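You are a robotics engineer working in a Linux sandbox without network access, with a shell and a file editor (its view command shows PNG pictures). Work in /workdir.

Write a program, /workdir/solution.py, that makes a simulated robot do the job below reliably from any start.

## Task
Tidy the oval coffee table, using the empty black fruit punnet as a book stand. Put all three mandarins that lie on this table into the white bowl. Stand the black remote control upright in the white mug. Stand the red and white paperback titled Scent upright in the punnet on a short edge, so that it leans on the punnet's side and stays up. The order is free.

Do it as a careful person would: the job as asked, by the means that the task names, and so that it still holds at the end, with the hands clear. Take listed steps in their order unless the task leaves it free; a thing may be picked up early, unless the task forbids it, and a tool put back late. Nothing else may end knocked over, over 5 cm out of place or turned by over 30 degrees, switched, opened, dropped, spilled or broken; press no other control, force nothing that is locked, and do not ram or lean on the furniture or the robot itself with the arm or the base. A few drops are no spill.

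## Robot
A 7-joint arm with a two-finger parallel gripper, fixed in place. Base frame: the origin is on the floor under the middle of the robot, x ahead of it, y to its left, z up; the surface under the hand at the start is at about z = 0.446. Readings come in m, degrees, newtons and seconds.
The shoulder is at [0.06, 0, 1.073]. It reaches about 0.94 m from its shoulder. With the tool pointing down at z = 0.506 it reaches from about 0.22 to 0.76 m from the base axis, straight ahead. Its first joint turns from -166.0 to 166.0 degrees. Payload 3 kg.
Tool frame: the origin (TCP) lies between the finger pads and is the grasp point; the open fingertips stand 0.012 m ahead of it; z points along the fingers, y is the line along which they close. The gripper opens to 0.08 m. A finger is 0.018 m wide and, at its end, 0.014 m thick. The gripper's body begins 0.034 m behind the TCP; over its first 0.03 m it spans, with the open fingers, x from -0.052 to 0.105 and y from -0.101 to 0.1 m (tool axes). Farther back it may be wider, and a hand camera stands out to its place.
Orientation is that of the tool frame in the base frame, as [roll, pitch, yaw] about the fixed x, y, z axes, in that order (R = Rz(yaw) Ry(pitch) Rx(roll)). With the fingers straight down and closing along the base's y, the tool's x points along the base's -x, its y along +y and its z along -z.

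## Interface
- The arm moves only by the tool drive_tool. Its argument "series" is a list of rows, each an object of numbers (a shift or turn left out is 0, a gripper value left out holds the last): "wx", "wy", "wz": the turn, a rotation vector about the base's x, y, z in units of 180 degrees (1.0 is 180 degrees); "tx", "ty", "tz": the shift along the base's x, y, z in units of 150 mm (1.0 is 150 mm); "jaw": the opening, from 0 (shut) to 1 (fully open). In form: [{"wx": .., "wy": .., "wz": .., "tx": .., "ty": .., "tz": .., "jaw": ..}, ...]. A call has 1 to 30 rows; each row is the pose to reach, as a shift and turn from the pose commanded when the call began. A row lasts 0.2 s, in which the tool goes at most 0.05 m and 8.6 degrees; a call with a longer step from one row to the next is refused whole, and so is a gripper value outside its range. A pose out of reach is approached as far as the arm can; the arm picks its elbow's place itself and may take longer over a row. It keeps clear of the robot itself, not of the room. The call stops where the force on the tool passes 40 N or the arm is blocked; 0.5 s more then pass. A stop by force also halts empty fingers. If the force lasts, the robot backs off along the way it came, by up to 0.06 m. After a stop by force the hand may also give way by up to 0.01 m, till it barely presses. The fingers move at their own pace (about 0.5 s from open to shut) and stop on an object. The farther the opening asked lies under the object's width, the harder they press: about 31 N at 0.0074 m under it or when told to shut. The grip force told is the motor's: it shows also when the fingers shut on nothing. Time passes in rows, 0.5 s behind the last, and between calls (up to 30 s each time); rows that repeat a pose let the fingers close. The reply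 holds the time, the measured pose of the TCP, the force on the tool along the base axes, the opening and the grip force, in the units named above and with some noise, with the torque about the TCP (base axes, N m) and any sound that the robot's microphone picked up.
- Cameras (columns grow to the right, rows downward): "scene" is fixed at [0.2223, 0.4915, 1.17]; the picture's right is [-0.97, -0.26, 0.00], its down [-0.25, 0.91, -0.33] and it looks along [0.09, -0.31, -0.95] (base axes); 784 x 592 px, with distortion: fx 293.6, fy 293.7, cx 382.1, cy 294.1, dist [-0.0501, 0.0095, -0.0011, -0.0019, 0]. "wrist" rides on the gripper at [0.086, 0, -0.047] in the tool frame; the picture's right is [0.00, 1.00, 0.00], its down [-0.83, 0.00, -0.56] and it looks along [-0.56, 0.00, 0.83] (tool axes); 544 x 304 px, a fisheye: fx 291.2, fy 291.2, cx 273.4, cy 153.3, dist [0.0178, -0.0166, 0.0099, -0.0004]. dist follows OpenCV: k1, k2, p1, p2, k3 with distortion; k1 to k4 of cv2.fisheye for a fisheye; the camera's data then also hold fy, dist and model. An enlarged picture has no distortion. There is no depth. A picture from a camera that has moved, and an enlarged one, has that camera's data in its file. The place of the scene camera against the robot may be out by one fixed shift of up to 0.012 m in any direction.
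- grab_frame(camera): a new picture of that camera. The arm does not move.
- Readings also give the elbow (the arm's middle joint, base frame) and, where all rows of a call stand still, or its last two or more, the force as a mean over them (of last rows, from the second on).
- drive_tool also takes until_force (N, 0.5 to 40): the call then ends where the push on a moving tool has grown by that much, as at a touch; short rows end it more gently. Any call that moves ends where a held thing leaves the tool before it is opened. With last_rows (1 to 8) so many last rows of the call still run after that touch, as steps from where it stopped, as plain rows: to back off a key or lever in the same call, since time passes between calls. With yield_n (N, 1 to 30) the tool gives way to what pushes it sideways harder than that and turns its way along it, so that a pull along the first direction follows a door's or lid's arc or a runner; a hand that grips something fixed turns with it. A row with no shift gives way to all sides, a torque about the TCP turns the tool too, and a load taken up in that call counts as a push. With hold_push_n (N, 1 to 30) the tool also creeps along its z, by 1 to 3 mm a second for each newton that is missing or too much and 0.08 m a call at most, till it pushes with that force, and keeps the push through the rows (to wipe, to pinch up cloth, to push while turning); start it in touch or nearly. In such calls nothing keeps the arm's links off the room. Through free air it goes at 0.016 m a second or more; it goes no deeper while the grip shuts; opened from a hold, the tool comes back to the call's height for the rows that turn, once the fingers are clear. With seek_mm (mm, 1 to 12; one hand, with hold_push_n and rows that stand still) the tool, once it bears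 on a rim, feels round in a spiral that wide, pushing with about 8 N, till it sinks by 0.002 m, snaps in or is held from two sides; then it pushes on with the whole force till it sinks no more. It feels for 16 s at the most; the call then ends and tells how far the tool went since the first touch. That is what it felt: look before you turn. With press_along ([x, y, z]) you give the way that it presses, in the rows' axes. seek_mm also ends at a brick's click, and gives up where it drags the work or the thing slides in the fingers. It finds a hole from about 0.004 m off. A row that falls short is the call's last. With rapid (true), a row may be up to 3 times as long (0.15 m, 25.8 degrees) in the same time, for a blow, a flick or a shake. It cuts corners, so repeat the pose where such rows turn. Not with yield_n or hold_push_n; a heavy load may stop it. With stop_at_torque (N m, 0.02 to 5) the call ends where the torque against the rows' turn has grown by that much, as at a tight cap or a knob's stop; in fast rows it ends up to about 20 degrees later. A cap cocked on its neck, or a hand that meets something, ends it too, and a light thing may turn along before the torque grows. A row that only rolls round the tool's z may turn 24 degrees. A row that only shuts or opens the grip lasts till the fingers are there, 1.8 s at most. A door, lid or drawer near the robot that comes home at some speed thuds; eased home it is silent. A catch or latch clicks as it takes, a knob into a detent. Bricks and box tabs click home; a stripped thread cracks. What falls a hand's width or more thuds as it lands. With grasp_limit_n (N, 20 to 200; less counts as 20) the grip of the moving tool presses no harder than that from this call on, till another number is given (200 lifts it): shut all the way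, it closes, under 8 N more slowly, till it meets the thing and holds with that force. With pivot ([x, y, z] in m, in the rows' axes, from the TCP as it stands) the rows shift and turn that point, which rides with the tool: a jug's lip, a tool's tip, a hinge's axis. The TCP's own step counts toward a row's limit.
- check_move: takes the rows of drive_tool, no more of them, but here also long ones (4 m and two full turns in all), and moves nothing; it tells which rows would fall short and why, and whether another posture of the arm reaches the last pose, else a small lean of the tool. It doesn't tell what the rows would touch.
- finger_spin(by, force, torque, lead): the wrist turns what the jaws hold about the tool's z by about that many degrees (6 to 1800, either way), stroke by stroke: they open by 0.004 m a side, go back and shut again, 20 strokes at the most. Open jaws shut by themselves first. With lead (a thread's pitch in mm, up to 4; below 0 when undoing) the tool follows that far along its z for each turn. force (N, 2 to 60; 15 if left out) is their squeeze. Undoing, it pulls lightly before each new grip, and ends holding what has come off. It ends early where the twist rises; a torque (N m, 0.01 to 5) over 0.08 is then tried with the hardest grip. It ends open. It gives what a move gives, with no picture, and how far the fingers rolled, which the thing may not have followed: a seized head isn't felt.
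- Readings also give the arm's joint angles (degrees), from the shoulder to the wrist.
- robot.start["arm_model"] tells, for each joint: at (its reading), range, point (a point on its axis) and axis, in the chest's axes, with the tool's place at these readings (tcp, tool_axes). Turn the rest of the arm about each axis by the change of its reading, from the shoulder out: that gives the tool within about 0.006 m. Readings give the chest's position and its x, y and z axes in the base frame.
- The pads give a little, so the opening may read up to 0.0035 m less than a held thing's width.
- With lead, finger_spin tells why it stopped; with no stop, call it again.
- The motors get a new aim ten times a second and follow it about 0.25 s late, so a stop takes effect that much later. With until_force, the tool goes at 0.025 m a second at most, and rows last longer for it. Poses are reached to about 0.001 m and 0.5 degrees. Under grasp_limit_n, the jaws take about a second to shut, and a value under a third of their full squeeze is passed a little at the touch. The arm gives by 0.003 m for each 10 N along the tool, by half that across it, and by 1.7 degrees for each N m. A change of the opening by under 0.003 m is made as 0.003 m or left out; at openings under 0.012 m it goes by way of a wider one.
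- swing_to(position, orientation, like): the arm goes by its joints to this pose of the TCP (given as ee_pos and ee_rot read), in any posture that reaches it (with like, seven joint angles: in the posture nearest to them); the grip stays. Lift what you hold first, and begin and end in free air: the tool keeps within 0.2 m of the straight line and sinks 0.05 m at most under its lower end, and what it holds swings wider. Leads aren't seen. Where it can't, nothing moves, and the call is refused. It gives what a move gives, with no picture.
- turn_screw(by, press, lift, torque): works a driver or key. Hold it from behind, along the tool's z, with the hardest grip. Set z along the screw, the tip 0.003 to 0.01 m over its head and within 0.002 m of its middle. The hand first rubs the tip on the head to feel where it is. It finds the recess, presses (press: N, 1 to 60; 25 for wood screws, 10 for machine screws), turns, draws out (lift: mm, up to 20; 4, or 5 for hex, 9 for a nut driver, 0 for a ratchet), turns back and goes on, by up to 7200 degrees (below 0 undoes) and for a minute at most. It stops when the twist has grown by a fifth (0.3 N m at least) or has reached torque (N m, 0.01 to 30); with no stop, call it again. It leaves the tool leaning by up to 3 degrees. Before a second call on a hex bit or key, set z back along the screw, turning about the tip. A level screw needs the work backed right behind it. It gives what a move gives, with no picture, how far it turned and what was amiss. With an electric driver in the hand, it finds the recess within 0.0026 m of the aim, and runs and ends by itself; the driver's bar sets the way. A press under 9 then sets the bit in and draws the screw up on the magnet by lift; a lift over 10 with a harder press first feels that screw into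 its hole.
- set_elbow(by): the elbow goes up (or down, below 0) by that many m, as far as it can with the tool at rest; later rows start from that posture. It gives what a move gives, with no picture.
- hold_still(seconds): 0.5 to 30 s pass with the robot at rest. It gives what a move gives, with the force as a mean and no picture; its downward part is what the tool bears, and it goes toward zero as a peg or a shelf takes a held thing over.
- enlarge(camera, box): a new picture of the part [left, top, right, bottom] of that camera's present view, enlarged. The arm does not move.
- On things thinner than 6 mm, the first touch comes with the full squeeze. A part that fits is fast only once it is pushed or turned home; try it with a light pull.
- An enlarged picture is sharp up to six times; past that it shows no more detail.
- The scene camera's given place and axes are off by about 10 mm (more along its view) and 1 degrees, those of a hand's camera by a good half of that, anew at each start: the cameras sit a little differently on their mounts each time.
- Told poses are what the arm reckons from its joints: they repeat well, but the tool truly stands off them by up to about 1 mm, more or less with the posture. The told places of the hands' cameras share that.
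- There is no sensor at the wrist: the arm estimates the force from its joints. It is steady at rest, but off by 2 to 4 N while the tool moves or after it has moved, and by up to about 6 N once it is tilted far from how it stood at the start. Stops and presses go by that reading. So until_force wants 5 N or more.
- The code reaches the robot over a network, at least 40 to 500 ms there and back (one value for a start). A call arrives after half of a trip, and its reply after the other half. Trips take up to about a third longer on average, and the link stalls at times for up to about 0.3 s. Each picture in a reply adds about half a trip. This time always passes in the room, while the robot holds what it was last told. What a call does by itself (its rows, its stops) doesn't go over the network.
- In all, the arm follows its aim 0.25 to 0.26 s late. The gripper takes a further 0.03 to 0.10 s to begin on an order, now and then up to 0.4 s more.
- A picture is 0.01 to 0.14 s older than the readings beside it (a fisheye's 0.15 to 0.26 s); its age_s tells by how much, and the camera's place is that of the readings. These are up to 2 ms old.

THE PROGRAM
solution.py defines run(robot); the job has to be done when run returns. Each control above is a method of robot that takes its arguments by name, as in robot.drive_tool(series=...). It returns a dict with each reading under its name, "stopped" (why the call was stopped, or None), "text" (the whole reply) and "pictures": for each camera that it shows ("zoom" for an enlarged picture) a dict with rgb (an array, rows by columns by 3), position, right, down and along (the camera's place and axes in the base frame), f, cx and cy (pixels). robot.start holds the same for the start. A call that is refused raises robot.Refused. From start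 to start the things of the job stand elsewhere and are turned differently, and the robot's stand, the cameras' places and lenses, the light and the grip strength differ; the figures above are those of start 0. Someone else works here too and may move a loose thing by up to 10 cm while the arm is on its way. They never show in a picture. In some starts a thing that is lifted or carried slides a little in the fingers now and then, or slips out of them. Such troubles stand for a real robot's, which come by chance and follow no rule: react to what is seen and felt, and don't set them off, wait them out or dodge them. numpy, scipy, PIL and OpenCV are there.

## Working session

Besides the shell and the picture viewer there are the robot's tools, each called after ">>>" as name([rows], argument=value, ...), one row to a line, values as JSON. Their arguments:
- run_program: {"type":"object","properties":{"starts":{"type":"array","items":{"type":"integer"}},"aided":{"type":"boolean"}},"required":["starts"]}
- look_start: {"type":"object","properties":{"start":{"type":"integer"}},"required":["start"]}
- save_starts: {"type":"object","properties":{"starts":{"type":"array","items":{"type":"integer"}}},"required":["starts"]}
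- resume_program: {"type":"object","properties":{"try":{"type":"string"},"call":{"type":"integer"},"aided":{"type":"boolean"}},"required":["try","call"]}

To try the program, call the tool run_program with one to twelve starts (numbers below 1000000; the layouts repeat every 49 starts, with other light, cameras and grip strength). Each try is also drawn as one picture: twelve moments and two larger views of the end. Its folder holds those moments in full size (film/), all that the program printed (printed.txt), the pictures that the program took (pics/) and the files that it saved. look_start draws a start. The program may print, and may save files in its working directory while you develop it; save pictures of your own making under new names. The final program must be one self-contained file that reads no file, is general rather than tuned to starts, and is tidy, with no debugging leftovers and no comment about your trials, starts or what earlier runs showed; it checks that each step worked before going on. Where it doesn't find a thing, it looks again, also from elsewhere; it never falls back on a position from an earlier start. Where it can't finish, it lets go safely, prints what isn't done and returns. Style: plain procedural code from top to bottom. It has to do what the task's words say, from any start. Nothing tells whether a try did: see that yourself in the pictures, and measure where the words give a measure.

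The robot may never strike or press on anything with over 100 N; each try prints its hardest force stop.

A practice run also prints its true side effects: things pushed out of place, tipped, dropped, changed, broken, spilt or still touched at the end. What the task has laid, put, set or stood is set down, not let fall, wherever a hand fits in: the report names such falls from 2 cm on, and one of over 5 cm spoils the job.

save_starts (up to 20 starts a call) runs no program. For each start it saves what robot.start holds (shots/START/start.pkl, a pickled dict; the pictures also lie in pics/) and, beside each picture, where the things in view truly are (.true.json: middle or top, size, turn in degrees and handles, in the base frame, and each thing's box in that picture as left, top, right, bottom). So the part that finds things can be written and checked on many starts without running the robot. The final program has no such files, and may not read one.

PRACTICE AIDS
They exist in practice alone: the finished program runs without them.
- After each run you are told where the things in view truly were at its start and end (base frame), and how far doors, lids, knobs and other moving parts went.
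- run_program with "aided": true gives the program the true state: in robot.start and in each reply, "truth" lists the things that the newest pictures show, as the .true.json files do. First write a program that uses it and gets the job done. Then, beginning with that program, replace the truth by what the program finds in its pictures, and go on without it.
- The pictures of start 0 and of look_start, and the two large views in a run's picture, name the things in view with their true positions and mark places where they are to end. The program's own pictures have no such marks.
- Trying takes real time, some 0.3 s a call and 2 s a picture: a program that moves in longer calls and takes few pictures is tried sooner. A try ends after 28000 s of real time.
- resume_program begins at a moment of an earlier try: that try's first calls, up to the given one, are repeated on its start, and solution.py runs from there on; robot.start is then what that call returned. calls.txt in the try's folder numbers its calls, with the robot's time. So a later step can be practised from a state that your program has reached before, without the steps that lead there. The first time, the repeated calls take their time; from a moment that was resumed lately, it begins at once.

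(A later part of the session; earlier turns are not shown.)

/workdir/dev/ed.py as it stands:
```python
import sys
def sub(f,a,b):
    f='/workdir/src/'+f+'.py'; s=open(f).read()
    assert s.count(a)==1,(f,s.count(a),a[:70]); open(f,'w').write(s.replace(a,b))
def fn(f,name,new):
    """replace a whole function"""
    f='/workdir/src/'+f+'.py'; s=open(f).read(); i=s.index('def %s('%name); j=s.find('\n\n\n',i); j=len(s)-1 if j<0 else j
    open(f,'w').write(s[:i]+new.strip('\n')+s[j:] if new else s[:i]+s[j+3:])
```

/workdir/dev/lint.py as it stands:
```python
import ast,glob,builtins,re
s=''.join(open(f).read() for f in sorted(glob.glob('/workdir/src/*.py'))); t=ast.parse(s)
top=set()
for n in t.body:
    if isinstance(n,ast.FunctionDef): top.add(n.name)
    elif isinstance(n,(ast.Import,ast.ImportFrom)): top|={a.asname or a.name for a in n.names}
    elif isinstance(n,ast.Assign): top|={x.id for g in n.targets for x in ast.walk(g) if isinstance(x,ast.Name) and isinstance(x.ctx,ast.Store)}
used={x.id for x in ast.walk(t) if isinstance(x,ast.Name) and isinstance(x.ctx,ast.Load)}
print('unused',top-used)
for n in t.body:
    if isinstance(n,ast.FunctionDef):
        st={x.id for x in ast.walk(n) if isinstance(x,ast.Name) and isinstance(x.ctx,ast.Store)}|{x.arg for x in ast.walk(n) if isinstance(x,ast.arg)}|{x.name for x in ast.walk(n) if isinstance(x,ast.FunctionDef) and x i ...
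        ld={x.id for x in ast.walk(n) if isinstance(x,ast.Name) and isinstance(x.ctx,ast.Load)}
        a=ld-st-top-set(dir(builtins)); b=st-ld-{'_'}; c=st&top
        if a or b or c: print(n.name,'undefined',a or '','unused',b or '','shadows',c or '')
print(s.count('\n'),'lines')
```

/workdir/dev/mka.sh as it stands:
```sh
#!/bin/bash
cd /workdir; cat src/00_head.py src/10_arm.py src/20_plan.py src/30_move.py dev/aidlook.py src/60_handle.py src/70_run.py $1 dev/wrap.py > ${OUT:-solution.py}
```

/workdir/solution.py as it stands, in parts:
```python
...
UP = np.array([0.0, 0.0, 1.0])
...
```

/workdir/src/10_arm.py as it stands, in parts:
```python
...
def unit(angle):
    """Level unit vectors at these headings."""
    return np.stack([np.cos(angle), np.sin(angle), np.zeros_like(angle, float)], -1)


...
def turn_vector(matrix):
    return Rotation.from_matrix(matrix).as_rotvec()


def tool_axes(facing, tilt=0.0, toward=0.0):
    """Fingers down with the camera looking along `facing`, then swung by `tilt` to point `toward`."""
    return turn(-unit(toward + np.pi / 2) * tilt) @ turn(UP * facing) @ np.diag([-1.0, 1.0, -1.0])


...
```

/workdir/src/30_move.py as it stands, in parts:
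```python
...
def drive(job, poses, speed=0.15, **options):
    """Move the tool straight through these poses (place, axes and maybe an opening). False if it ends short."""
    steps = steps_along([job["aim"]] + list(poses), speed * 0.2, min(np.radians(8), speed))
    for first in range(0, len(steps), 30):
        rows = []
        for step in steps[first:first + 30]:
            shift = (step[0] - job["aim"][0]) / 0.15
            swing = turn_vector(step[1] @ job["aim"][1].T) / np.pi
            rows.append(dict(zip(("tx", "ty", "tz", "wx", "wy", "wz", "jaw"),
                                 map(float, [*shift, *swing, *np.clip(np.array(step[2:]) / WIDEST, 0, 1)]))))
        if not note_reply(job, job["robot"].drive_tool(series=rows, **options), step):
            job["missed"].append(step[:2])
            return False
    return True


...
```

```bash
cd /workdir && sed -n 1,420p src/60_handle.py
```

```text
# ---------------------------------------------------------------- handling, whatever the thing

def close_in(job, name, ways, detail, opening, load=NOTHING, but=()):
    """Go to the first pose of the best of ways(job, name, detail), and fit that way to a look from there."""
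    balls, unfit = hand_balls(opening, load), []
    for _ in range(5):
        options = [way for way in ways(job, name, detail) if way[2] not in unfit]
        plan = choose(job, options, balls, obstacles(job, name, *but))
        if not plan or len(load) and job["opening"] < opening / 2:
            return None
        if load is NOTHING and abs(job["opening"] - opening) > 0.002:
            set_jaws(job, opening)
        before = job["things"][name][0]
        if not travel(job, plan["joints"][0], obstacles(job), load):
            unfit.append(plan["note"])
        elif not look_at(job, name, load):
            return None
        elif np.linalg.norm(job["things"][name][0] - before) < 0.015:
            if ways in (mug_ways, rake_ways):
                job["droop"] = remote_droop(job, *detail[:2])
            unfit.append(plan["note"])
            options = [way for way in ways(job, name, detail) if way[2] == plan["note"]]
            plan = choose(job, options, balls, obstacles(job, name, *but), 0.002, from_here=True)
            if plan:
                return plan
    return None


def ease_to(job, *poses):
    """A slow move that ends if the hand meets something. The joints' friction can feign one touch, but not two."""
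    return all(any(drive(job, [pose], 0.025, until_force=force) for force in (GUARD, TOUCH)) for pose in poses)


def feel_down(job, pose, reach):
    """Go down from just over the pose till the hand or its load bears on something. False if it doesn't."""
    return ease_to(job, raised(pose, 0.004)) and not drive(job, [raised(pose, -reach)], 0.004, until_force=TOUCH)


def leave(job, *poses):
    """Move away from what was handled: slowly, but briskly to the last pose."""
    if drive(job, poses[:-1], 0.04):
        drive(job, poses[-1:])


def withdraw(job, opening, by=0.07):
    """Open the fingers and draw them back."""
    set_jaws(job, opening)
    leave(job, backed(job["aim"], 0.03), backed(job["aim"], by))


def holds(job, width):
    """Whether something of that width is between the shut fingers."""
    return abs(job["opening"] - width) < 0.3 * width


def take(job, poses, width, force):
    """Go along these poses and shut the fingers. If the thing isn't in them then, let go and come back."""
    opening = job["opening"]
    if drive(job, poses[:-1]) and ease_to(job, poses[-1]):
        set_jaws(job, 0, force)
        if holds(job, width):
            return True
        job["missed"].append(poses[-1])
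    withdraw(job, opening)
    return False


def lower_into(job, name, ways, held, width, load, reach, but=()):
    """Lower the load into this vessel, anew if the vessel doesn't show round it. Gives the plan if it got down."""
    places = []
    while len(places) < 3 and holds(job, width):
        plan = close_in(job, name, ways, held, width + 0.007, load, but)
        if not plan or not holds(job, width) or not drive(job, plan["poses"][:1]):
            return None
        hover, over, down = plan["poses"][:3]
        unmoved = any(np.linalg.norm(job["things"][name][0] - place) < 0.005 for place in places)
        places.append(job["things"][name][0])
        if ease_to(job, over):
            feel_down(job, down, reach)
        is_down = job["pose"][0][2] < down[0][2] + 0.013 + reach
        if holds(job, width) and is_down and (unmoved or still_there(job, name, load)):
            return plan
        drive(job, [pose for pose in (over, hover) if pose[0][2] > job["aim"][0][2]], 0.05)
        if unmoved:
            return None
    return None


def put_back(job, plan, grasp, width, load):
    """Lay what the hand still holds where it was taken, along the plan's way from its pose number `grasp` on."""
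    if not holds(job, width):
        return
    if travel(job, plan["joints"][-1], obstacles(job), load):
        if drive(job, plan["poses"][:grasp:-1], 0.08):
            ease_to(job, raised(plan["poses"][grasp], 0.002))
        drive(job, plan.get("way out", []), 0.04)
    else:
        ease_to(job, raised(job["aim"], plan["poses"][grasp][0][2] - job["aim"][0][2]))
    withdraw(job, max(width + 0.03, job["opening"]))


# ---------------------------------------------------------------- mandarins and bowl

def loose_mandarins(job):
    bowl = job["things"]["bowl"][0]
    return [name for name, (place, _) in job["things"].items()
            if name.startswith("mandarin") and np.linalg.norm((place - bowl)[:2]) > 0.045]


def placed_mandarins(job):
    return [name for name in job["things"] if name.startswith("mandarin") and name not in loose_mandarins(job)]


def upright_hands(job, place):
    """Orientations for the tool over this place: turned every way, and leaning for more reach or room."""
    out = outward(job, place)
    leans = [(tilt, 0) for tilt in (0, 10, 18, 26, 33)] + list(product((20, 35, 50), (-100, -65, -30, 30, 65, 100)))
    return [(0.01 * tilt + 0.4 * (aside != 0), tool_axes(out + facing, np.radians(tilt), out + np.radians(aside)))
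            for facing in ROUND[::6] for tilt, aside in leans]


def mandarin_ways(job, name, _):
    """Ways to take a mandarin off the table."""
    place = job["things"][name][0]
    ways = []
    for i, (cost, axes) in enumerate(upright_hands(job, place)):
        for short in (0.0, 0.005):
            across = axes[:, 0] * (axes[:, 0] @ unit(outward(job, place)))
            pose = place + UP * (MANDARIN - 0.001) - axes[:, 2] * 0.004 - across * short, axes
            if lowest_tip(pose, 0.066) > place[2] + 0.003:
                poses = [backed(pose, 0.11), backed(pose, 0.04), pose, backed(raised(pose, 0.02), 0.06)]
                ways.append((cost + 200 * short + abs(axes[2, 1]), poses, (i, short)))
    return ways


def bowl_ways(job, name, _):
    """Ways to let a mandarin go just over a free seat by the bowl's wall."""
    bowl = job["things"][name][0]
    inside = [job["things"][other][0] + UP * MANDARIN for other in placed_mandarins(job)]
    hands = upright_hands(job, bowl)
    axes = np.array([hand[1] for hand in hands])
    lifts = np.arange(0.002, 0.021, 0.002)
    corners = np.array([(x, side * y, z) for x in (-0.009, 0, 0.009) for side in (-1, 1)
                        for y, z in ((0.025, 0.012), (0.038, 0.012), (0.041, -0.004), (0.046, -0.018))])
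    offsets = np.arange(0.016 + 0.005 * len(inside), 0.0345, 0.001)
    ways = []
    for bearing in range(0, 360, 15):
        seats = bowl + unit(np.radians(bearing)) * offsets[:, None] + UP * np.interp(offsets, *BOWL_SEAT)[:, None]
        seats = [seat for seat in seats if all(np.linalg.norm(seat - other) > 2 * MANDARIN - 0.001 for other in inside)]
        if not seats:
            continue
        tcp = seats[0] + UP * lifts[:, None, None] - axes[:, :, 2] * 0.004
        points = carried(tcp, axes, corners) - bowl
        radius = np.hypot(points[..., 0], points[..., 1])
        clear = (points[..., 2] > BOWL_RIM + 0.002) | (radius < np.interp(points[..., 2], *BOWL_INSIDE))
        for other in inside:
            clear &= np.linalg.norm(points + bowl - other, axis=-1) > MANDARIN + 0.001
        clear = clear.all(-1) & (gaps(carried(tcp, axes, HAND), HAND[:, 3], blocks_of(job, name)) > 0.004)
        for i in np.flatnonzero(clear.any(0)):
            lift = np.argmax(clear[:, i])
            pose = tcp[lift, i], axes[i]
            hover = backed((bowl + UP * 0.05, axes[i]), 0.13)
            ways.append((hands[i][0] + 80 * lifts[lift] + 100 * (seats[0] - bowl)[2],
                         [hover, raised(pose, 0.04), pose], (bearing, i)))
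    return ways


def mandarin_to_bowl(job, name):
    """Step: set a mandarin into the bowl."""
    load = np.array([(0, 0, 0.004, MANDARIN)])
    inside = placed_mandarins(job)
    if not choose(job, bowl_ways(job, "bowl", None), hand_balls(0.05), obstacles(job, "bowl", name, *inside)):
        return
    pick = close_in(job, name, mandarin_ways, None, 0.066)
    if not pick or not take(job, pick["poses"][:3], 2 * MANDARIN, GENTLE):
        return
    del job["things"][name]
    lifted = drive(job, pick["poses"][3:], 0.08)
    plan = lifted and lower_into(job, "bowl", bowl_ways, None, 2 * MANDARIN, load, 0.0, inside)
    if plan:
        set_jaws(job, job["opening"] + 0.008)
        leave(job, plan["poses"][1], plan["poses"][0])
    else:
        put_back(job, pick, 2, 2 * MANDARIN, load)


def hook_ways(job, name, _):
    """Ways to roll a mandarin nearer with the far one of the wide open fingers."""
    place = job["things"][name][0]
    ways = []
    for skew, tilt, side, behind in product((0, -15, 15, -30, 30), (12, 16, 20, 24), (-1, 1), (25, 35, 45, 60, 75)):
        out, angle = outward(job, place) + np.radians(skew), np.radians(behind)
        axes = tool_axes(out + side * np.pi / 2, np.radians(tilt), out)
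        edge = place + UP * (MANDARIN - 0.001) + (unit(out) * np.sin(angle) + UP * np.cos(angle)) * (MANDARIN + 0.002)
        hook = edge - axes[:, 1] * np.sign(axes[:, 1] @ unit(out)) * WIDEST / 2 - axes[:, 2] * 0.012, axes
        room = lowest_tip(hook, WIDEST) - place[2] - 0.003
        end = hook[0] - unit(out) * 0.05 - UP * min(room, 0.012), axes
        path = np.array([place + UP * MANDARIN - unit(out) * back for back in (0.02, 0.04, 0.06)])
        if room > 0 and gaps(path, MANDARIN, obstacles(job, name)) > 0.004:
            poses = [backed(hook, 0.11), raised(hook, 0.025), hook, end, raised(end, 0.07)]
            ways.append((abs(skew) / 30 - behind / 15, poses, (skew, tilt, side, behind)))
    return ways


def hook_mandarin(job, name):
    """Step: roll a mandarin that lies too far for a grasp into reach."""
    plan = close_in(job, name, hook_ways, None, WIDEST)
    if plan:
        if drive(job, plan["poses"][:2]):
            ease_to(job, plan["poses"][2])
            drive(job, plan["poses"][3:4], 0.025, until_force=2 * GUARD)
        drive(job, [raised(job["aim"], 0.07)], 0.08)


def bowl_too_far(job):
    """By how much the bowl has to come nearer for the hand to reach all its seats."""
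    bowl = job["things"]["bowl"][0]
    out = outward(job, bowl)
    ways = [(1000 * shift, [(bowl + UP * 0.048 + unit(out) * (0.016 - shift), tool_axes(out + facing, 0.35, out))], shift)
            for shift in np.arange(0, 0.2, 0.004) for facing in (0, np.pi)]
    plan = choose(job, ways, hand_balls(0.05), [])
    return plan["note"] if plan else 0.0


def free_goals(job, goals):
    """Those of these goals (cost, place) to which the bowl can slide in a straight line, each with its number."""
    blocks = obstacles(job, "bowl", *placed_mandarins(job))
    return [(i, cost, goal) for i, (cost, goal) in enumerate(goals) if beyond_edge(job["table"], goal) < -0.035
            and gaps(np.linspace(job["things"]["bowl"][0], goal, 6)[1:] + UP * 0.01, 0.06, blocks) > 0.002]


def pull_ways(job, name, detail):
    """Ways to pinch the bowl's near wall, coming down with that opening, and slide it to one of these goals."""
    bowl, (opening, goals) = job["things"][name][0], detail
    ways = []
    for (i, cost, goal), skew, tilt, side in product(free_goals(job, goals), range(-60, 61, 20), (12, 17, 22), (-1, 1)):
        out = outward(job, bowl) + np.radians(skew)
        axes = tool_axes(out + side * np.pi / 2, np.radians(tilt), out)
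        wall = bowl - unit(out) * 0.055 + UP * (BOWL_RIM - 0.001)
        astride = wall + axes[:, 1] * np.sign(axes[:, 1] @ unit(out)) * (0.01 - opening / 2), axes
        pinch = wall - unit(out) * (opening / 2 - 0.012), axes
        hover = backed((bowl - unit(out) * 0.05 + UP * 0.05, axes), 0.11)
        crowded = max(-gaps((wall + unit(out) * 0.012)[None], 0.01, obstacles(job, name)), 0)
        poses = [hover, raised(astride, 0.03), astride, pinch, (wall + goal - bowl, axes)]
        ways.append((cost + abs(skew) / 40 + abs(tilt - 17) / 15 + 200 * crowded, poses, (i, skew, tilt, side)))
    return ways


def slide_bowl(job, goals):
    """Slide the bowl by its wall to the best of these goals. False if there is no way."""
    for opening in (0.024, 0.05, WIDEST):
        plan = close_in(job, "bowl", pull_ways, (opening, goals), opening, but=placed_mandarins(job))
        if plan:
            break
    else:
        return False
    closing = [between(*plan["poses"][2:4], share) + (opening + (0.016 - opening) * share,)
               for share in np.linspace(0, 1, 9)[1:]]
    if drive(job, plan["poses"][:2]) and ease_to(job, plan["poses"][2]) and drive(job, closing, 0.03):
        set_jaws(job, 0, GENTLE)
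        if 0.001 < job["opening"] < 0.008:
            drive(job, plan["poses"][4:], 0.025, until_force=2 * GUARD)
    withdraw(job, max(job["opening"], 0.022))
    return True


def push_ways(job, name, goals):
    """Ways to push the bowl to one of these goals, with the edges of both fingers or with the back of one."""
    bowl = job["things"][name][0]
    ways = []
    for (i, cost, goal), tilt, facing in product(free_goals(job, goals), (0, 10, 20, 30), (0, 90, 180, 270)):
        course = heading(goal - bowl)
        axes = tool_axes(course + np.radians(facing), np.radians(tilt), course)
        finger = axes[:, 1] * np.round(axes[:, 1] @ unit(course)) * 0.032
        behind = UP * 0.052 - unit(course) * 0.066 - finger
        begin = bowl + behind - unit(course) * 0.008, axes
        hover = backed((bowl + UP * 0.05 - unit(course) * 0.03, axes), 0.13)
        ways.append((cost + abs(tilt - 15) / 20 + facing % 180 / 120,
                     [hover, backed(begin, 0.04), begin, (goal + behind, axes)], (i, tilt, facing)))
    return ways


def near_home(job):
    """Goals (cost, place) that count as the bowl's own place."""
    home = job["bowl home"]
    return [(0, home)] + [(60 * far, home + unit(angle) * far) for far in (0.012, 0.026) for angle in ROUND[::12]]


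def bowl_lane(job):
    """A block over the stretch that the bowl needs for a straight pull, and the things of the job that lie in it."""
    bowl, far = job["things"]["bowl"][0], bowl_too_far(job) + 0.02
    lane = block(bowl - unit(outward(job, bowl)) * far / 2, 0, 1, 0.065, (far / 2, 0), outward(job, bowl))
    path = np.linspace(bowl, bowl - unit(outward(job, bowl)) * far, 9) + UP * 0.01
    names = loose_mandarins(job) + [name for name in job["things"] if name in HALF]
    return lane, [name for name in names if gaps(path, 0.065, blocks_of(job, name)) < 0]


def aside_ways(job, name, lane):
    """Ways to take a mandarin out of the bowl's lane, keeping it just over the table."""
    place, blocks, shifts = job["things"][name][0], obstacles(job, name), []
    for course, far in product(ROUND[::8], (0.05, 0.09, 0.13)):
        path = place + UP * MANDARIN + unit(course) * np.linspace(0.02, far, 7)[:, None]
        room = gaps(path[-1:], MANDARIN, blocks + [lane])
        if gaps(path, MANDARIN, blocks) > 0.004 and room > 0.008 and beyond_edge(job["table"], path[-1]) < -0.06:
            off_middle = np.linalg.norm(path[-1] - job["table"]["place"])
            shifts.append((5 * (far + off_middle) + 30 * max(0.05 - room, 0), course, far))
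    return [(cost + more, poses[:3] + [(poses[2][0] + unit(course) * far, poses[2][1])], (note, course, far))
            for cost, poses, note in mandarin_ways(job, name, None) for more, course, far in sorted(shifts)[:5]]


def move_aside(job, name):
    """Step: clear a mandarin out of the bowl's lane."""
    plan = close_in(job, name, aside_ways, bowl_lane(job)[0], 0.066)
    if plan and take(job, plan["poses"][:3], 2 * MANDARIN, GENTLE):
        drive(job, [raised(pose, 0.002) for pose in plan["poses"][2:]] + plan["poses"][3:], 0.06)
        withdraw(job, 0.06)


def pull_bowl(job, name):
    """Step: bring the bowl into reach. While its lane can be cleared, only a place with an easy push back will do."""
    things, shift, blocked = job["things"], bowl_too_far(job) + 0.004, bowl_lane(job)[1]
    goals = [(2 * abs(skew), things[name][0] - unit(outward(job, things[name][0]) + skew) * shift / np.cos(skew))
             for skew in np.radians(np.arange(-60, 61, 10))]
    staying, rated = {other: things[other] for other in things if other in STANDING or "upright" in other}, []
    for _, cost, goal in free_goals(job, goals):
        there = dict(job, things={**staying, name: (goal, 0.0)})
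        back = choose(there, push_ways(there, name, near_home(job)), hand_balls(0.05), obstacles(there, name), 0.012)
        if back and back["cost"] < 4 or not blocked:
            rated.append((cost + (back["cost"] if back else 8), goal))
    slide_bowl(job, rated)


def return_bowl(job, name):
    """Step: bring the bowl back to where it stood, or else in line with that place."""
    home, bowl = job["bowl home"], job["things"][name][0]
    in_line = [(10 * far, home - unit(outward(job, home)) * far) for far in (0.04, 0.07, 0.1, 0.13)]
    in_line = [goal for goal in in_line if np.linalg.norm(goal[1] - bowl) > 0.015]
    for goals in (near_home(job), in_line):
        plan = close_in(job, name, push_ways, goals, 0.05, but=placed_mandarins(job))
        if plan:
            poses = plan["poses"]
            if drive(job, poses[:2]):
                ease_to(job, *poses[2:])
            back = job["aim"][0] + unit(heading(poses[2][0] - poses[3][0])) * 0.015, job["aim"][1]
            leave(job, back, backed(back, 0.07))
            return
    if not slide_bowl(job, near_home(job)):
        slide_bowl(job, in_line)


# ---------------------------------------------------------------- flat things

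def lying(name, place, yaw):
    """The frame in the middle of a flat thing that lies here: x toward its head end, z up."""
    return place + UP * HALF[name][2], turn(UP * yaw)


def standing(name, foot, face, end):
    """Its frame when it stands on this spot with that end up and its front toward that heading."""
    return foot + UP * HALF[name][0], np.stack([UP * end, np.cross(unit(face), UP * end), unit(face)], 1)


def flat_balls(name, grip=(np.zeros(3), np.eye(3))):
    """Balls along the outline of a flat thing, in its own frame or in that of the tool that has this grip on it."""
    half = HALF[name] - 0.008
    xs, ys = np.linspace(-half[0], half[0], 9), np.linspace(-half[1], half[1], int(half[1] / 0.012) + 1)
    points = np.array([(x, y, 0) for x in xs for y in ys if x in xs[[0, -1]] or y in ys[[0, -1]]])
    return np.column_stack([(points - grip[0]) @ grip[1], np.full(len(points), 0.011)])


def slide_gaps(job, name, places, yaws):
    """The gap between a flat thing and the other things, at each of these places."""
    balls = flat_balls(name)
    points = carried(places + UP * HALF[name][2], turn(np.outer(yaws, UP)), balls)
    return gaps(points, balls[:, 3], obstacles(job, name))


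def close_in_to_slide(job, name, goals, slides, ways, grips, opening):
    """Get ready to slide a flat thing to the best goal (cost, place and yaw, detail) at which it can be grasped."""
    options = []
    for i, (cost, goal, _) in enumerate(goals):
        there = dict(job, things={**job["things"], name: goal})
        options += [(cost + way[0], way[1], i) for way in ways(there, name, grips)]
    for _ in range(8):
        grasp = choose(job, options, hand_balls(0.06), obstacles(job, name), 0.012)
        plan = grasp and close_in(job, name, slides, goals[grasp["note"]][2], opening)
        if plan or not grasp:
            return plan
        options = [option for option in options if option[2] != grasp["note"]]
    return None


# ---------------------------------------------------------------- remote and mug

def slide_paths(job, name, goal):
    """Clear paths of frames on which the remote can slide to the goal, each with its cost."""
    place, yaw = job["things"][name]
    share = np.linspace(0, 1, 9)
    early, late = np.minimum(2 * share, 1), np.maximum(2 * share - 1, 0)
    least = wrap(goal[1] - yaw)
    paths = []
    for i, (shift, spin) in enumerate(((share, share), (early, late), (late, early))):
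        for j, angle in enumerate((least, least - 2 * np.pi * np.sign(least))[:1 + (abs(least) > 2)]):
            places, yaws = place + (goal[0] - place) * shift[:, None], yaw + angle * spin
            gap = slide_gaps(job, name, places, yaws)
            if gap[1:].min() > min(gap[0], 0.012) - 0.002:
                cost = 0.1 * i + 0.3 * abs(angle) + 3 * np.linalg.norm(goal[0] - place)
                cost += 20 * max(0.03 - gap[1:].min(), 0)
                paths.append((cost, [lying(name, *spot) for spot in zip(places, yaws)], (i, j)))
    return paths


def slide_ways(job, name, goal):
    """Ways to slide the remote over the table, held by its sides; for more reach, the far finger draws it in."""
    ways = []
    for (cost, frames, path), facing, tilt, along, (roll, short) in product(
            slide_paths(job, name, goal), (0, np.pi), (0, -20, 20, -35, 35), (0, -0.03, 0.03, -0.065, 0.065),
            ((0, 0), (0.13, -0.014), (-0.13, 0.014))):
```

```bash
cd /workdir && sed -n 421,804p src/60_handle.py; cat src/70_run.py
```

```text
        axes = turn(np.array([roll, 0, 0])) @ tool_axes(facing, np.radians(tilt), facing)
        grip = np.array([along, short, 0.0025 - HALF[name][2] - lowest_tip((np.zeros(3), axes), WIDEST)]), axes
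        poses = [joined(frame, grip) for frame in frames]
        hover = backed(joined(frames[0], (np.zeros(3), axes)), 0.15)
        ways.append((cost + abs(tilt) / 35 + 15 * abs(along) + 20 * abs(roll),
                     [hover, backed(poses[0], 0.035)] + poses, (path, facing, tilt, along, roll)))
    return ways


def turn_remote(job, grips):
    """Slide and turn the remote till it lies right for one of these grips."""
    place, yaw = job["things"]["remote"]
    spots = [place] + [place + unit(angle) * far for far in (0.04, 0.08, 0.13, 0.19) for angle in ROUND[::16]]
    goals = []
    for goal in product([spot for spot in spots if beyond_edge(job["table"], spot) < -0.07], yaw + ROUND[::8]):
        costs = [path[0] for path in slide_paths(job, "remote", goal)]
        if costs:
            goals.append((min(costs), goal, goal))
    plan = close_in_to_slide(job, "remote", goals, slide_ways, remote_ways, grips, WIDEST)
    if plan and take(job, plan["poses"][:3], REMOTE_WIDTH, GENTLE):
        drive(job, [raised(pose, 0.001) for pose in plan["poses"][2:]], 0.06)
        withdraw(job, 0.06)


def remote_grip(end, pitch):
    """A slanting grip near one end, such that the hand slants the other way once the remote hangs upright."""
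    axes = tool_axes(np.pi * (end < 0), np.radians(90 - pitch), np.pi * (end > 0))
    return np.array([end * 0.045, 0, 0.002 - HALF["remote"][2] - lowest_tip((np.zeros(3), axes), 0)]), axes


def remote_droop(job, end, pitch):
    """By how many degrees the held remote has turned in the fingers, from how its two edges run in a picture."""
    view, (place, tool) = take_view(job), job["pose"]
    along, eye = -end * tool @ remote_grip(end, pitch)[1][0], camera(job, view)[0]
    middle = place + tool[:, 2] * 0.005 + along * np.linspace(0.012, 0.08, 40)[:, None]
    widths = np.linspace(*np.mgrid[0.018:0.026:0.0002, 0.015:0.028:0.0002].reshape(2, -1, 1), 40, axis=1)
    planes = []
    for across in (tool[:, 1], -tool[:, 1]):
        lines = middle + widths * across
        (inner, seen), (outer, also) = (colours(job, view, lines + across * side) for side in (-0.0005, 0.0005))
        edge = lines[np.argmax((np.tanh((inner - outer) @ DARK / 2) * seen * also).sum(1))]
        planes.append(np.cross(edge[0] - eye, edge[-1] - eye))
    runs = np.cross(*planes)
    return np.clip(np.degrees(np.arctan(np.cross(runs, along) @ tool[:, 1] / (runs @ along))), -12, 22)


def mug_ways(job, name, held):
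    """Ways to stand the remote in the mug."""
    end, pitch = held
    ways, grip = [], remote_grip(end, pitch - job["droop"])
    for face in range(0, 360, 15):
        pose = joined(standing("remote", job["things"][name][0] + UP * MUG_FLOOR, np.radians(face), end), grip)
        ways.append((0, [raised(pose, MUG_RIM + 0.025), raised(pose, 0.05), pose, backed(pose, 0.05)], face))
    return [way for way in ways if gaps(carried(*way[1][2], HAND), HAND[:, 3], obstacles(job)) > 0.005]


def remote_ways(job, name, grips):
    """Ways to take the remote off the table in one of these grips."""
    frame = lying(name, *job["things"][name])
    ways = []
    for cost, end, pitch in grips:
        pose = joined(frame, remote_grip(end, pitch))
        poses = [backed(raised(pose, 0.06), 0.05), backed(pose, 0.035), pose, raised(pose, 0.06)]
        ways.append((cost, poses, (end, pitch)))
    return ways


def pick_remote(job, target, ways, *details):
    """Take up the remote in a grip that suits these ways to the target. None if it was only turned, or not got."""
    grips, job["droop"] = [], 0.0
    for end, pitch in product((1, -1), (42, 48, 55, 63, 72, 80)):
        balls = hand_balls(0.06, flat_balls("remote", remote_grip(end, pitch)))
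        plan = choose(job, ways(job, target, (end, pitch, *details)), balls, obstacles(job, target, "remote"), 0.007)
        if plan:
            grips.append((plan["cost"], end, pitch))
    liked = [grip for grip in grips if grip[1] > 0 or target != "mug"]      # best with its keys' end up
    if liked and not choose(job, remote_ways(job, "remote", liked), hand_balls(0.066), obstacles(job, "remote")):
        last_reply = job["reply"]
        turn_remote(job, sorted(liked)[:2])
        if job["reply"] is not last_reply:
            return None
        liked = grips
    pick = close_in(job, "remote", remote_ways, liked, 0.066)
    if not pick or not take(job, pick["poses"][:3], REMOTE_WIDTH, FIRM):
        return None
    del job["things"]["remote"]
    drive(job, pick["poses"][3:], 0.06)
    return dict(pick, load=flat_balls("remote", remote_grip(*pick["note"])))


def remote_to_mug(job, _):
    """Step: stand the remote in the mug, or first turn it for that."""
    pick = pick_remote(job, "mug", mug_ways)
    if pick and lower_into(job, "mug", mug_ways, pick["note"], REMOTE_WIDTH, pick["load"], 0.008):
        job["things"]["upright remote"] = job["things"]["mug"]
        withdraw(job, 0.064, 0.09)
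    elif pick:
        put_back(job, pick, 2, REMOTE_WIDTH, pick["load"])


def rake_moves(job, name):
    """On each free course, the shortest roll (cost, course, length) into reach, and a first part of it."""
    place, blocks = job["things"][name][0], obstacles(job, name)
    moves = []
    for course in outward(job, place) + np.radians(np.arange(80, 281, 20)):
        for far in (0.04, 0.07, 0.1, 0.13, 0.17):
            path = place + unit(course) * np.linspace(0.02, far + 0.02, 9)[:, None]
            if gaps(path + UP * MANDARIN, MANDARIN, blocks) < 0.008 or beyond_edge(job["table"], path[-1]) > -0.05:
                continue
            there = dict(job, things={**job["things"], name: (place + unit(course) * far, 0.0)})
            if choose(job, mandarin_ways(there, name, None)[::7], hand_balls(0.066), blocks, 0.01):
                moves += [(8 * far, course, far + 0.015)] + [(8 * far + 1.5, course, 0.045)] * (far > 0.04)
                break
    return moves


def rake_ways(job, name, held):
    """Ways to roll a mandarin along with the flat of the remote's free end."""
    end, pitch, moves = held
    place = job["things"][name][0]
    ways = []
    for (cost, course, far), front, lean, aside in product(moves, (0, np.pi), (0, 9, 18), range(-60, 61, 10)):
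        foot = place - unit(course) * (MANDARIN + HALF["remote"][2] + 0.008)
        frame = standing("remote", foot, course + front, end)
        frame = swung(frame, foot + UP * 0.018, unit(course) * np.radians(aside))
        frame = swung(frame, place + UP * MANDARIN, unit(course + np.pi / 2) * np.radians(lean))
        frame = raised(frame, place[2] + 0.004 - frame[0][2] + np.abs(frame[1][2]) @ HALF["remote"])
        behind = joined(frame, remote_grip(end, pitch - job["droop"]))
        rolled = [(behind[0] + unit(course) * (far + 0.008) * share, behind[1]) for share in (0.5, 1)]
        ways.append((cost + lean / 15 + abs(aside) / 40,
                     [raised(behind, 0.08), raised(behind, 0.045), behind, *rolled, raised(rolled[1], 0.07)],
                     (course, far, front, lean, aside)))
    return ways


def rake_mandarin(job, name):
    """Step: bring a mandarin that the fingers can't get at into their reach, with the remote to lengthen them."""
    moves = rake_moves(job, name)
    pick = pick_remote(job, name, rake_ways, moves)
    if not pick:
        return
    plan = close_in(job, name, rake_ways, (*pick["note"], moves), REMOTE_WIDTH, pick["load"])
    if plan and drive(job, plan["poses"][:2], 0.08):
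        ease_to(job, *plan["poses"][2:5])
        drive(job, [raised(job["aim"], 0.07)], 0.06)
        job["things"][name] = job["things"][name][0] + (job["aim"][0] - plan["poses"][2][0]) * (1, 1, 0), 0.0
    put_back(job, pick, 2, REMOTE_WIDTH, pick["load"])


# ---------------------------------------------------------------- book and punnet

def book_grip(end, side, aside, skew):
    """A grip on the covers by one short edge, so far aside of its middle, pointing along the book but for the skew."""
    ahead = np.pi * (end > 0) + np.radians(skew)
    return end * np.array([HALF["book"][0] - BITE, aside, 0]), tool_axes(ahead + side * np.pi / 2, np.pi / 2, ahead)


def punnet_ways(job, name, held):
    """Ways to let the book down in the punnet, bring its foot to a long wall and lean it on that wall."""
    place, yaw = job["things"][name]
    ways = []
    for wall, front in product((-np.pi / 2, np.pi / 2), (0, np.pi)):
        side = unit(yaw + wall)
        foot = place + UP * PUNNET_FLOOR + side * BOOK_FOOT
        pose = joined(standing("book", foot, yaw + wall + front, held[0]), book_grip(*held))
        at_wall = pose[0] + side * BOOK_SLIDE, pose[1]
        leaning = swung(at_wall, foot + side * (BOOK_SLIDE + HALF["book"][2]), np.cross(UP, side) * BOOK_LEAN)
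        poses = [raised(pose, PUNNET_RIM + 0.025), raised(pose, 0.05), pose, at_wall, leaning, backed(leaning, 0.07)]
        ways.append((0.3 * (front == 0) + 2 * beyond_edge(job["table"], foot + side * 0.2), poses, (wall, front)))
    return ways


def book_grips(job):
    """The grips in which the book can be stood in the punnet, each with its cost."""
    corner = HALF["book"][1] - BITE
    bites = [(0, skew) for skew in (0, -14, 14)]
    bites += [(way * corner, way * skew) for way in (-1, 1) for skew in range(0, 100, 14)]
    grips = []
    for end, side, bite in product((1, -1), (1, -1), bites):
        held = end, side, *bite
        plan = choose(job, punnet_ways(job, "punnet", held), hand_balls(0.05), obstacles(job, "box", *BOOKS))
        if plan:
            grips.append((plan["cost"] + (end < 0) + 8 * abs(bite[0]), held))
    return grips


def scoop_ways(job, name, grips):
    """Ways to get a finger under the part that overhangs, raise the book on its far edge and stand it up."""
    place, yaw = job["things"][name]
    frame = lying(name, place, yaw)
    corners = place + np.array(list(product((-1, 1), (-1, 1), (0,)))) * HALF[name] @ frame[1].T
    ways = []
    for cost, held in grips:
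        flat = joined(frame, book_grip(*held))
        ahead, below = flat[1][:, 2], flat[0] - UP * HALF[name][2]
        hinge = np.cross(UP, ahead)
        room = beyond_edge(job["table"], below + ahead * 0.007 + np.outer((-0.009, 0.009), hinge)).min()
        if room < 0.01:
            continue
        near, far = below - ahead * BITE, below + ahead * ((corners - below) @ ahead).max()
        for pitch in np.radians((20, 28, 36)):
            lifted = swung(flat, far, hinge * pitch)
            under = swung(flat, near, hinge * pitch)[0] + turn(hinge * pitch) @ UP * 0.014, lifted[1]
            back = under[0] - ahead * 0.05, under[1]
            hover = backed(swung(flat, near, hinge * np.radians(55)), 0.16)
            lifts = [raised(swung(flat, far, hinge * angle), 0.012) for angle in np.linspace(pitch, np.pi / 2, 5)]
            ways.append((cost + 2 * pitch + 80 * max(0.022 - room, 0),
                         [hover, back, under, lifted, *lifts, raised(lifts[-1], 0.05)], (held, pitch)))
    return ways


def shove_path(job, lie, leg):
    """Places and yaws of the book on a push, which ends that far on or with its middle that near the table's edge."""
    (quarter, skew, bend), far, margin = leg
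    yaws = lie[1] + bend * np.arange(0, far, 0.002)
    places = lie[0] + np.cumsum(unit(yaws + np.radians(90 * quarter + skew)) * 0.002, 0)
    beyond = beyond_edge(job["table"], places)
    end = np.argmax(np.append(beyond > np.clip(beyond[0] + 0.001, -margin, -0.03), True))
    return places[:end], yaws[:end]


def shove_ways(job, name, leg):
    """Ways to push the book with both fingertips against one of its edges."""
    quarter, skew, bend = leg[0]
    places, yaws = shove_path(job, job["things"][name], leg)
    if len(places) < 2:
        return []
    frames = [lying(name, places[i], yaws[i]) for i in np.linspace(0, len(places) - 1, 7).astype(int)]
    normal, (depth, width) = quarter * np.pi / 2, np.roll(HALF[name][:2], quarter)
    ways = []
    for facing, tilt, aside in product((0, np.pi), (0, -15, 15, -28, 30), (0, -0.016, 0.016)):
        along = aside - depth * np.tan(np.radians(skew)) - 0.008 * bend
        if abs(along) < width - 0.046:
            axes = tool_axes(normal + facing, np.radians(tilt), normal)
            tips = unit(normal + np.pi / 2) * along - unit(normal) * (depth + 0.009) - axes[:, 2] * 0.008, axes
            tips = raised(tips, 0.005 - HALF[name][2] - lowest_tip(tips, 0))
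            begin = joined(frames[0], (tips[0] - unit(normal) * 0.015, axes))
            hover = backed(joined(frames[0], (-unit(normal) * 0.03, axes)), 0.2)
            poses = [hover, backed(begin, 0.04), begin] + [joined(frame, tips) for frame in frames]
            ways.append((abs(tilt) / 25 + 1.5 * (tilt < 0) + 25 * abs(aside), poses, (facing, tilt, aside)))
    return ways


def shoves(job, name, lie, stops):
    """Clear pushes (cost, where the book then lies, leg) for each of these stops (cost, length, margin)."""
    found = []
    for style, (cost, far, margin) in product(product(range(4), (0, -10, 10, -20, 20), (0, -4, 4)), stops):
        places, yaws = shove_path(job, lie, (style, far, margin))
        at_edge = len(places) < far / 0.002 - 1
        if len(places) > 2 and at_edge == (margin < 0.06):
            gap = slide_gaps(job, name, places[::5], yaws[::5])
            if gap.min() > min(gap[0], 0.012) - 0.002:
                cost += abs(style[1]) / 25 + abs(style[2]) / 10 + 0.004 * len(places)
                found.append((cost, (places[-1], yaws[-1]), (style, far, margin)))
    return found


def shove_book(job, name, grips):
    """Push the book till it overhangs the table where it can be grasped, or first to where that push can begin."""
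    overhangs = [(0, 0.3, 0.056), (0.2, 0.3, 0.047), (0.8, 0.3, 0.039)]
    detours = [(0, far, 0.065) for far in (0.07, 0.16)]
    last_reply = job["reply"]
    for stops in (overhangs, detours):
        goals = [goal for goal in shoves(job, name, job["things"][name], stops)
                 if choose(job, shove_ways(job, name, goal[2]), hand_balls(0.07), obstacles(job, name))]
        if stops is detours:
            goals = [(cost + then[0], then[1], leg)
                     for cost, lie, leg in goals for then in shoves(job, name, lie, overhangs[1:2])[::2]]
        plan = close_in_to_slide(job, name, goals, shove_ways, scoop_ways, grips, 0.07)
        if plan:
            poses, tilt = plan["poses"], plan["note"][1]
            speed = 0.008 if tilt < 0 else 0.025        # fingers that lean over the book may jam on it
            if drive(job, poses[:2]) and ease_to(job, poses[2]):
                drive(job, poses[3:], speed, until_force=2 * GUARD)
            back = job["aim"][0] + unit(heading(poses[-3][0] - poses[-1][0])) * 0.008, job["aim"][1]
            leave(job, back, backed(back, 0.02), backed(back, 0.07))
        if job["reply"] is not last_reply:
            return
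    drag_book(job, name)


def scoop_book(job, name, grips):
    """Get the lying book into the fingers. None if it was only pushed, or not got."""
    if not choose(job, scoop_ways(job, name, grips), hand_balls(0.055), obstacles(job, name)):
        shove_book(job, name, grips)
        return None
    pick = close_in(job, name, scoop_ways, grips, 0.055)
    if not pick:
        return None
    poses, pitch = pick["poses"], pick["note"][1]
    bow = 2 * np.linalg.norm(poses[3][0] - poses[2][0]) * np.tan(pitch / 4)
    steps = [backed(between(*poses[2:4], share), bow * share * (1 - share)) + (0.055 - 0.033 * share,)
             for share in np.linspace(0, 1, 13)]
    if drive(job, poses[:2]) and ease_to(job, poses[2]) and drive(job, steps[1:], 0.04):
        set_jaws(job, 0, FIRM)
        if holds(job, BOOK_WIDTH):
            return {**pick, "way out": steps[::-1] + [poses[1]]}
    leave(job, poses[2] + (0.055,), poses[1], poses[0])
    return None


def book_frame(job, name):
    """The frame in the middle of the book, however it lies."""
    place, yaw = job["things"][name]
    if name == "standing book":
        return standing("book", place, yaw + np.pi / 2, 1)
    return job["fallen"][1:] if name == "fallen book" else lying(name, place, yaw)


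def top_ways(job, name, grips):
    """Ways to take the book by its upper end where it stands on the table or leans on something."""
    ways = []
    for cost, held in grips:
        pose = joined(book_frame(job, name), book_grip(*held))
        if pose[1][2, 2] < -0.35 and lowest_tip(pose, 0.045) > job["table"]["place"][2] + 0.02:
            poses = [backed(raised(pose, 0.06), 0.07), backed(pose, 0.055), backed(pose, 0.04), pose]
            ways.append((cost + abs(held[3]) / 30, poses + [raised(pose, 0.06)], (held,)))
    return ways


def drag_ways(job, name, _):
    """Ways to draw the book into the open, off what it lies on or against, with the fingertips on its cover."""
    (middle, axes), table, balls = book_frame(job, name), job["table"], flat_balls("book")
    flat = carried(middle, axes, balls) * (1, 1, 0) + UP * (table["place"][2] + HALF["book"][2])
    ways = []
    for course, far in product(ROUND[::8], (0.05, 0.09, 0.14, 0.2)):
        shift = unit(course) * far
        if beyond_edge(table, middle + shift) > -0.07:
            continue
        swept = flat + np.linspace(0 * shift, shift, 9)[:, None]
        gap = np.array([gaps(swept, balls[:, 3], [one]) for one in obstacles(job, name)])
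        rubbed = (np.minimum(gap[:, 0], 0.01) - np.minimum(gap, 0.01).min(1)).sum()
        off_middle = np.linalg.norm((middle + shift - table["place"])[:2])
        cost = 100 * rubbed + 30 * max(0.09 - gap[:, -1].min(), 0) + 5 * off_middle
        spot = middle + axes @ np.append(unit(course) @ axes[:, :2] * 0.025, HALF["book"][2])
        for facing, tilt in product(ROUND[::18], (0, 0.35)):
            touch = backed((spot, tool_axes(facing, tilt, outward(job, spot))), 0.014)
            poses = [backed(touch, 0.18), raised(touch, 0.03), touch, (touch[0] + shift, touch[1])]
            ways.append((cost + 3 * (tilt + far), poses, (course, far, facing, tilt)))
    return ways


def drag_book(job, name):
    """Draw a book that can be neither grasped nor pushed into the open."""
    plan = close_in(job, name, drag_ways, None, 0.016)
    if plan:
        if drive(job, plan["poses"][:2]) and not ease_to(job, raised(plan["poses"][2], -0.015)):
            end = job["aim"][0] + plan["poses"][3][0] - plan["poses"][2][0], job["aim"][1]
            drive(job, [end], 0.03, hold_push_n=GUARD)
        drive(job, [raised(job["pose"], 0.08)], 0.08)


def pick_book(job, name):
    """Get the book into the fingers. None if it was only brought to a better place, or not got."""
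    grips = book_grips(job)
    if name in ("book", "turned book"):
        return scoop_book(job, name, grips)
    if name == "fallen book" and not choose(job, top_ways(job, name, grips), hand_balls(0.045), obstacles(job, name)):
        drag_book(job, name)
        return None
    pick = close_in(job, name, top_ways, grips, 0.045)
    return pick if pick and take(job, pick["poses"][:4], BOOK_WIDTH, FIRM) else None


def book_to_punnet(job, name):
    """Step: lean the book upright in the punnet, or first bring it to where it can be grasped."""
    pick = pick_book(job, name)
    if not pick:
        return
    del job["things"][name]
    held = pick["note"][0]
    load = flat_balls("book", book_grip(*held))
    lifted = drive(job, pick["poses"][4:], 0.1)
    plan = lifted and lower_into(job, "punnet", punnet_ways, held, BOOK_WIDTH, load, 0.012, ["box"])
    if not plan:
        put_back(job, pick, 3, BOOK_WIDTH, load)
        return
    place, yaw = job["things"]["punnet"]
    job["things"]["upright book"] = place + unit(yaw + plan["note"][0]) * 0.06, yaw
    leaning = [raised(pose, job["pose"][0][2] - plan["poses"][2][0][2] + 0.003) for pose in plan["poses"][2:5]]
    drive(job, leaning + [raised(leaning[-1], -0.002)], 0.02)
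    for opening in (0.021, 0.028):
        set_jaws(job, opening)
    withdraw(job, 0.05)


# ---------------------------------------------------------------- the job

def next_steps(job):
    """What is still to do, as steps with the name of the thing that each moves, in the order to try them."""
    things, loose = job["things"], loose_mandarins(job)
    loose.sort(key=lambda name: np.linalg.norm(things[name][0] - things["bowl"][0]))
    steps = [(mandarin_to_bowl, name) for name in loose]
    if loose and bowl_too_far(job):
        pulling = [(pull_bowl, "bowl")] + [(move_aside, name) for name in bowl_lane(job)[1] if name in loose]
        steps = steps + pulling if placed_mandarins(job) else pulling + steps
    for name in loose:
        if not choose(job, mandarin_ways(job, name, None), hand_balls(0.066), obstacles(job, name)):
            steps += [(hook_mandarin, name)] + [(rake_mandarin, name)] * ("remote" in things)
    if not loose and np.linalg.norm(things["bowl"][0] - job["bowl home"]) > 0.036:
        steps.append((return_bowl, "bowl"))
    flat = [(remote_to_mug, "remote")] * ("remote" in things)
    flat += [(book_to_punnet, name) for name in things if name in BOOKS and name != "upright book"]
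    if things.keys() & {"standing book", "fallen book"}:
        return flat[::-1] + steps
    return steps + (flat[::-1] if loose else flat)


def do_a_step(job, tried):
    """Carry out the first of the next steps for which there is a way, those often tried last. False if none has one."""
    steps, last_reply = [], job["reply"]
    for step, name in next_steps(job):
        place = job["things"][name][0]
        count = sum(step is old and np.linalg.norm(place - old_place) < 0.02 for old, old_place in tried)
        if count < MOST_REPEATS:
            steps.append((count // 2, step, name, place))
    for _, step, name, place in sorted(steps, key=lambda entry: entry[0]):
        step(job, name)
        if job["reply"] is not last_reply:
            tried.append((step, place))
            return True
    return False


def shortfalls(job):
    """What the last look shows not to be as asked."""
    things, inside = job["things"], len(placed_mandarins(job))
    checks = [(inside == 3, f"only {inside} of the three mandarins can be seen in the bowl"),
              ("upright remote" in things, "the remote is not seen standing in the mug"),
              ("upright book" in things, "the paperback is not seen standing in the punnet"),
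              (np.linalg.norm(things["bowl"][0] - job["bowl home"]) < 0.05, "the bowl is not back in its place")]
    return [text for good, text in checks if not good]


def run(robot):
    job = {"robot": robot, "arm": build_arm(robot.start), "things": {}, "missed": [], "camera slip": np.zeros(6)}
    note_reply(job, robot.start)
    if not first_survey(job):
        unseen = [name for name in STANDING if name not in job["things"]]
        print("Nothing is done, for these were not found: " + ", ".join(unseen) + ".")
        return
    job["bowl home"], tried = job["things"]["bowl"][0], []
    while len(tried) < MOST_STEPS and do_a_step(job, tried):
        survey(job)
    left = shortfalls(job)
    print("Not done: " + "; ".join(left) + "." if left else "The job is done.")
```

```bash
cd /workdir/dev && python - <<'EOF'
from ed import sub
sub("30_move.py", """            swing = turn_vector(step[1] @ job["aim"][1].T) / np.pi""", """            spin = turn_vector(step[1] @ job["aim"][1].T) / np.pi""")
sub("30_move.py", "*shift, *swing,", "*shift, *spin,")
sub("60_handle.py", """    ways = [(1000 * shift, [(bowl + UP * 0.048 + unit(out) * (0.016 - shift), tool_axes(out + facing, 0.35, out))], shift)
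""", """    farthest = bowl + UP * 0.048 + unit(out) * 0.016
    ways = [(1000 * shift, [(farthest - unit(out) * shift, tool_axes(out + facing, 0.35, out))], shift)
""")
EOF
cd /workdir && python dev/lint.py; awk 'length>120' src/*.py; cat dev/dryall.sh; time bash dev/dryall.sh 0 4 24 25 42 47 74 100
```

```text
unused {'run'}
drive undefined  unused  shadows {'swing'}
1875 lines
    ways = [(1000 * shift, [(bowl + UP * 0.048 + unit(out) * (0.016 - shift), tool_axes(out + facing, 0.35, out))], shift)
#!/bin/bash
cd /tmp; export OMP_NUM_THREADS=1 OPENBLAS_NUM_THREADS=1
echo "$@" | tr ' ' '\n' | xargs -P${P:-2} -I{} timeout 400 python /workdir/dev/dry.py -q {} 2>&1 | sort -n | cut -c1-230
0 28s T256 M143 pul  man  man hoo  man ret rem boo boo The job is done.
4 38s T294 M138 pul  man  man rak  man ret rem boo boo The job is done.
24 59s T266 M143  man  man boo boo rak rak  man rem The job is done.
25 25s T255 M141  mov pul  man  man  man ret rem boo boo The job is done.
42 46s T275 M146 boo boo rem rem pul  man  man  man ret The job is done.
47 53s T299 M150 hoo hoo boo boo rem pul  man  man  man ret rem The job is done.
74 26s T259 M144  mov MOVED bowl pul  man  man  man ret rem boo boo The job is done.
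100 28s T237 M146 pul  man  man  man MOVED remo rem boo boo The job is done.Traceback (most recent call last):
  File "<stdin>", line 2, in <module>
  File "/workdir/dev/ed.py", line 3, in sub
    f='/workdir/src/'+f+'.py'; s=open(f).read()
                                 ~~~~^^^
FileNotFoundError: [Errno 2] No such file or directory: '/workdir/src/30_move.py.py'

real	2m45.983s
user	4m55.864s
sys	0m9.457s
```

```bash
cd /workdir/dev && python - <<'EOF'
from ed import sub
sub("30_move", """            swing = turn_vector(step[1] @ job["aim"][1].T) / np.pi""", """            spin = turn_vector(step[1] @ job["aim"][1].T) / np.pi""")
sub("30_move", "*shift, *swing,", "*shift, *spin,")
sub("60_handle", """    ways = [(1000 * shift, [(bowl + UP * 0.048 + unit(out) * (0.016 - shift), tool_axes(out + facing, 0.35, out))], shift)
""", """    farthest = bowl + UP * 0.048 + unit(out) * 0.016
    ways = [(1000 * shift, [(farthest - unit(out) * shift, tool_axes(out + facing, 0.35, out))], shift)
""")
EOF
cd /workdir && python dev/lint.py; awk 'length>120' src/*.py; bash dev/dryall.sh 0 25; cat src/*.py > solution.py; python -c "import ast;ast.parse(open('solution.py').read())"; python - <<'EOF'
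lay=[0,1,2,7,8,11,13,15,16,17,18,19,21,23,27,30,32,34,35,36,38,39,43,44,45,46,48]
print([l+49*(30+i) for i,l in enumerate(lay)])
EOF
```

```text
unused {'run'}
1876 lines
0 27s T256 M145 pul  man  man hoo  man ret rem boo boo The job is done.
25 26s T255 M144  mov pul  man  man  man ret rem boo boo The job is done.
[1470, 1520, 1570, 1624, 1674, 1726, 1777, 1828, 1878, 1928, 1978, 2028, 2079, 2130, 2183, 2235, 2286, 2337, 2387, 2437, 2488, 2538, 2591, 2641, 2691, 2741, 2792]
```

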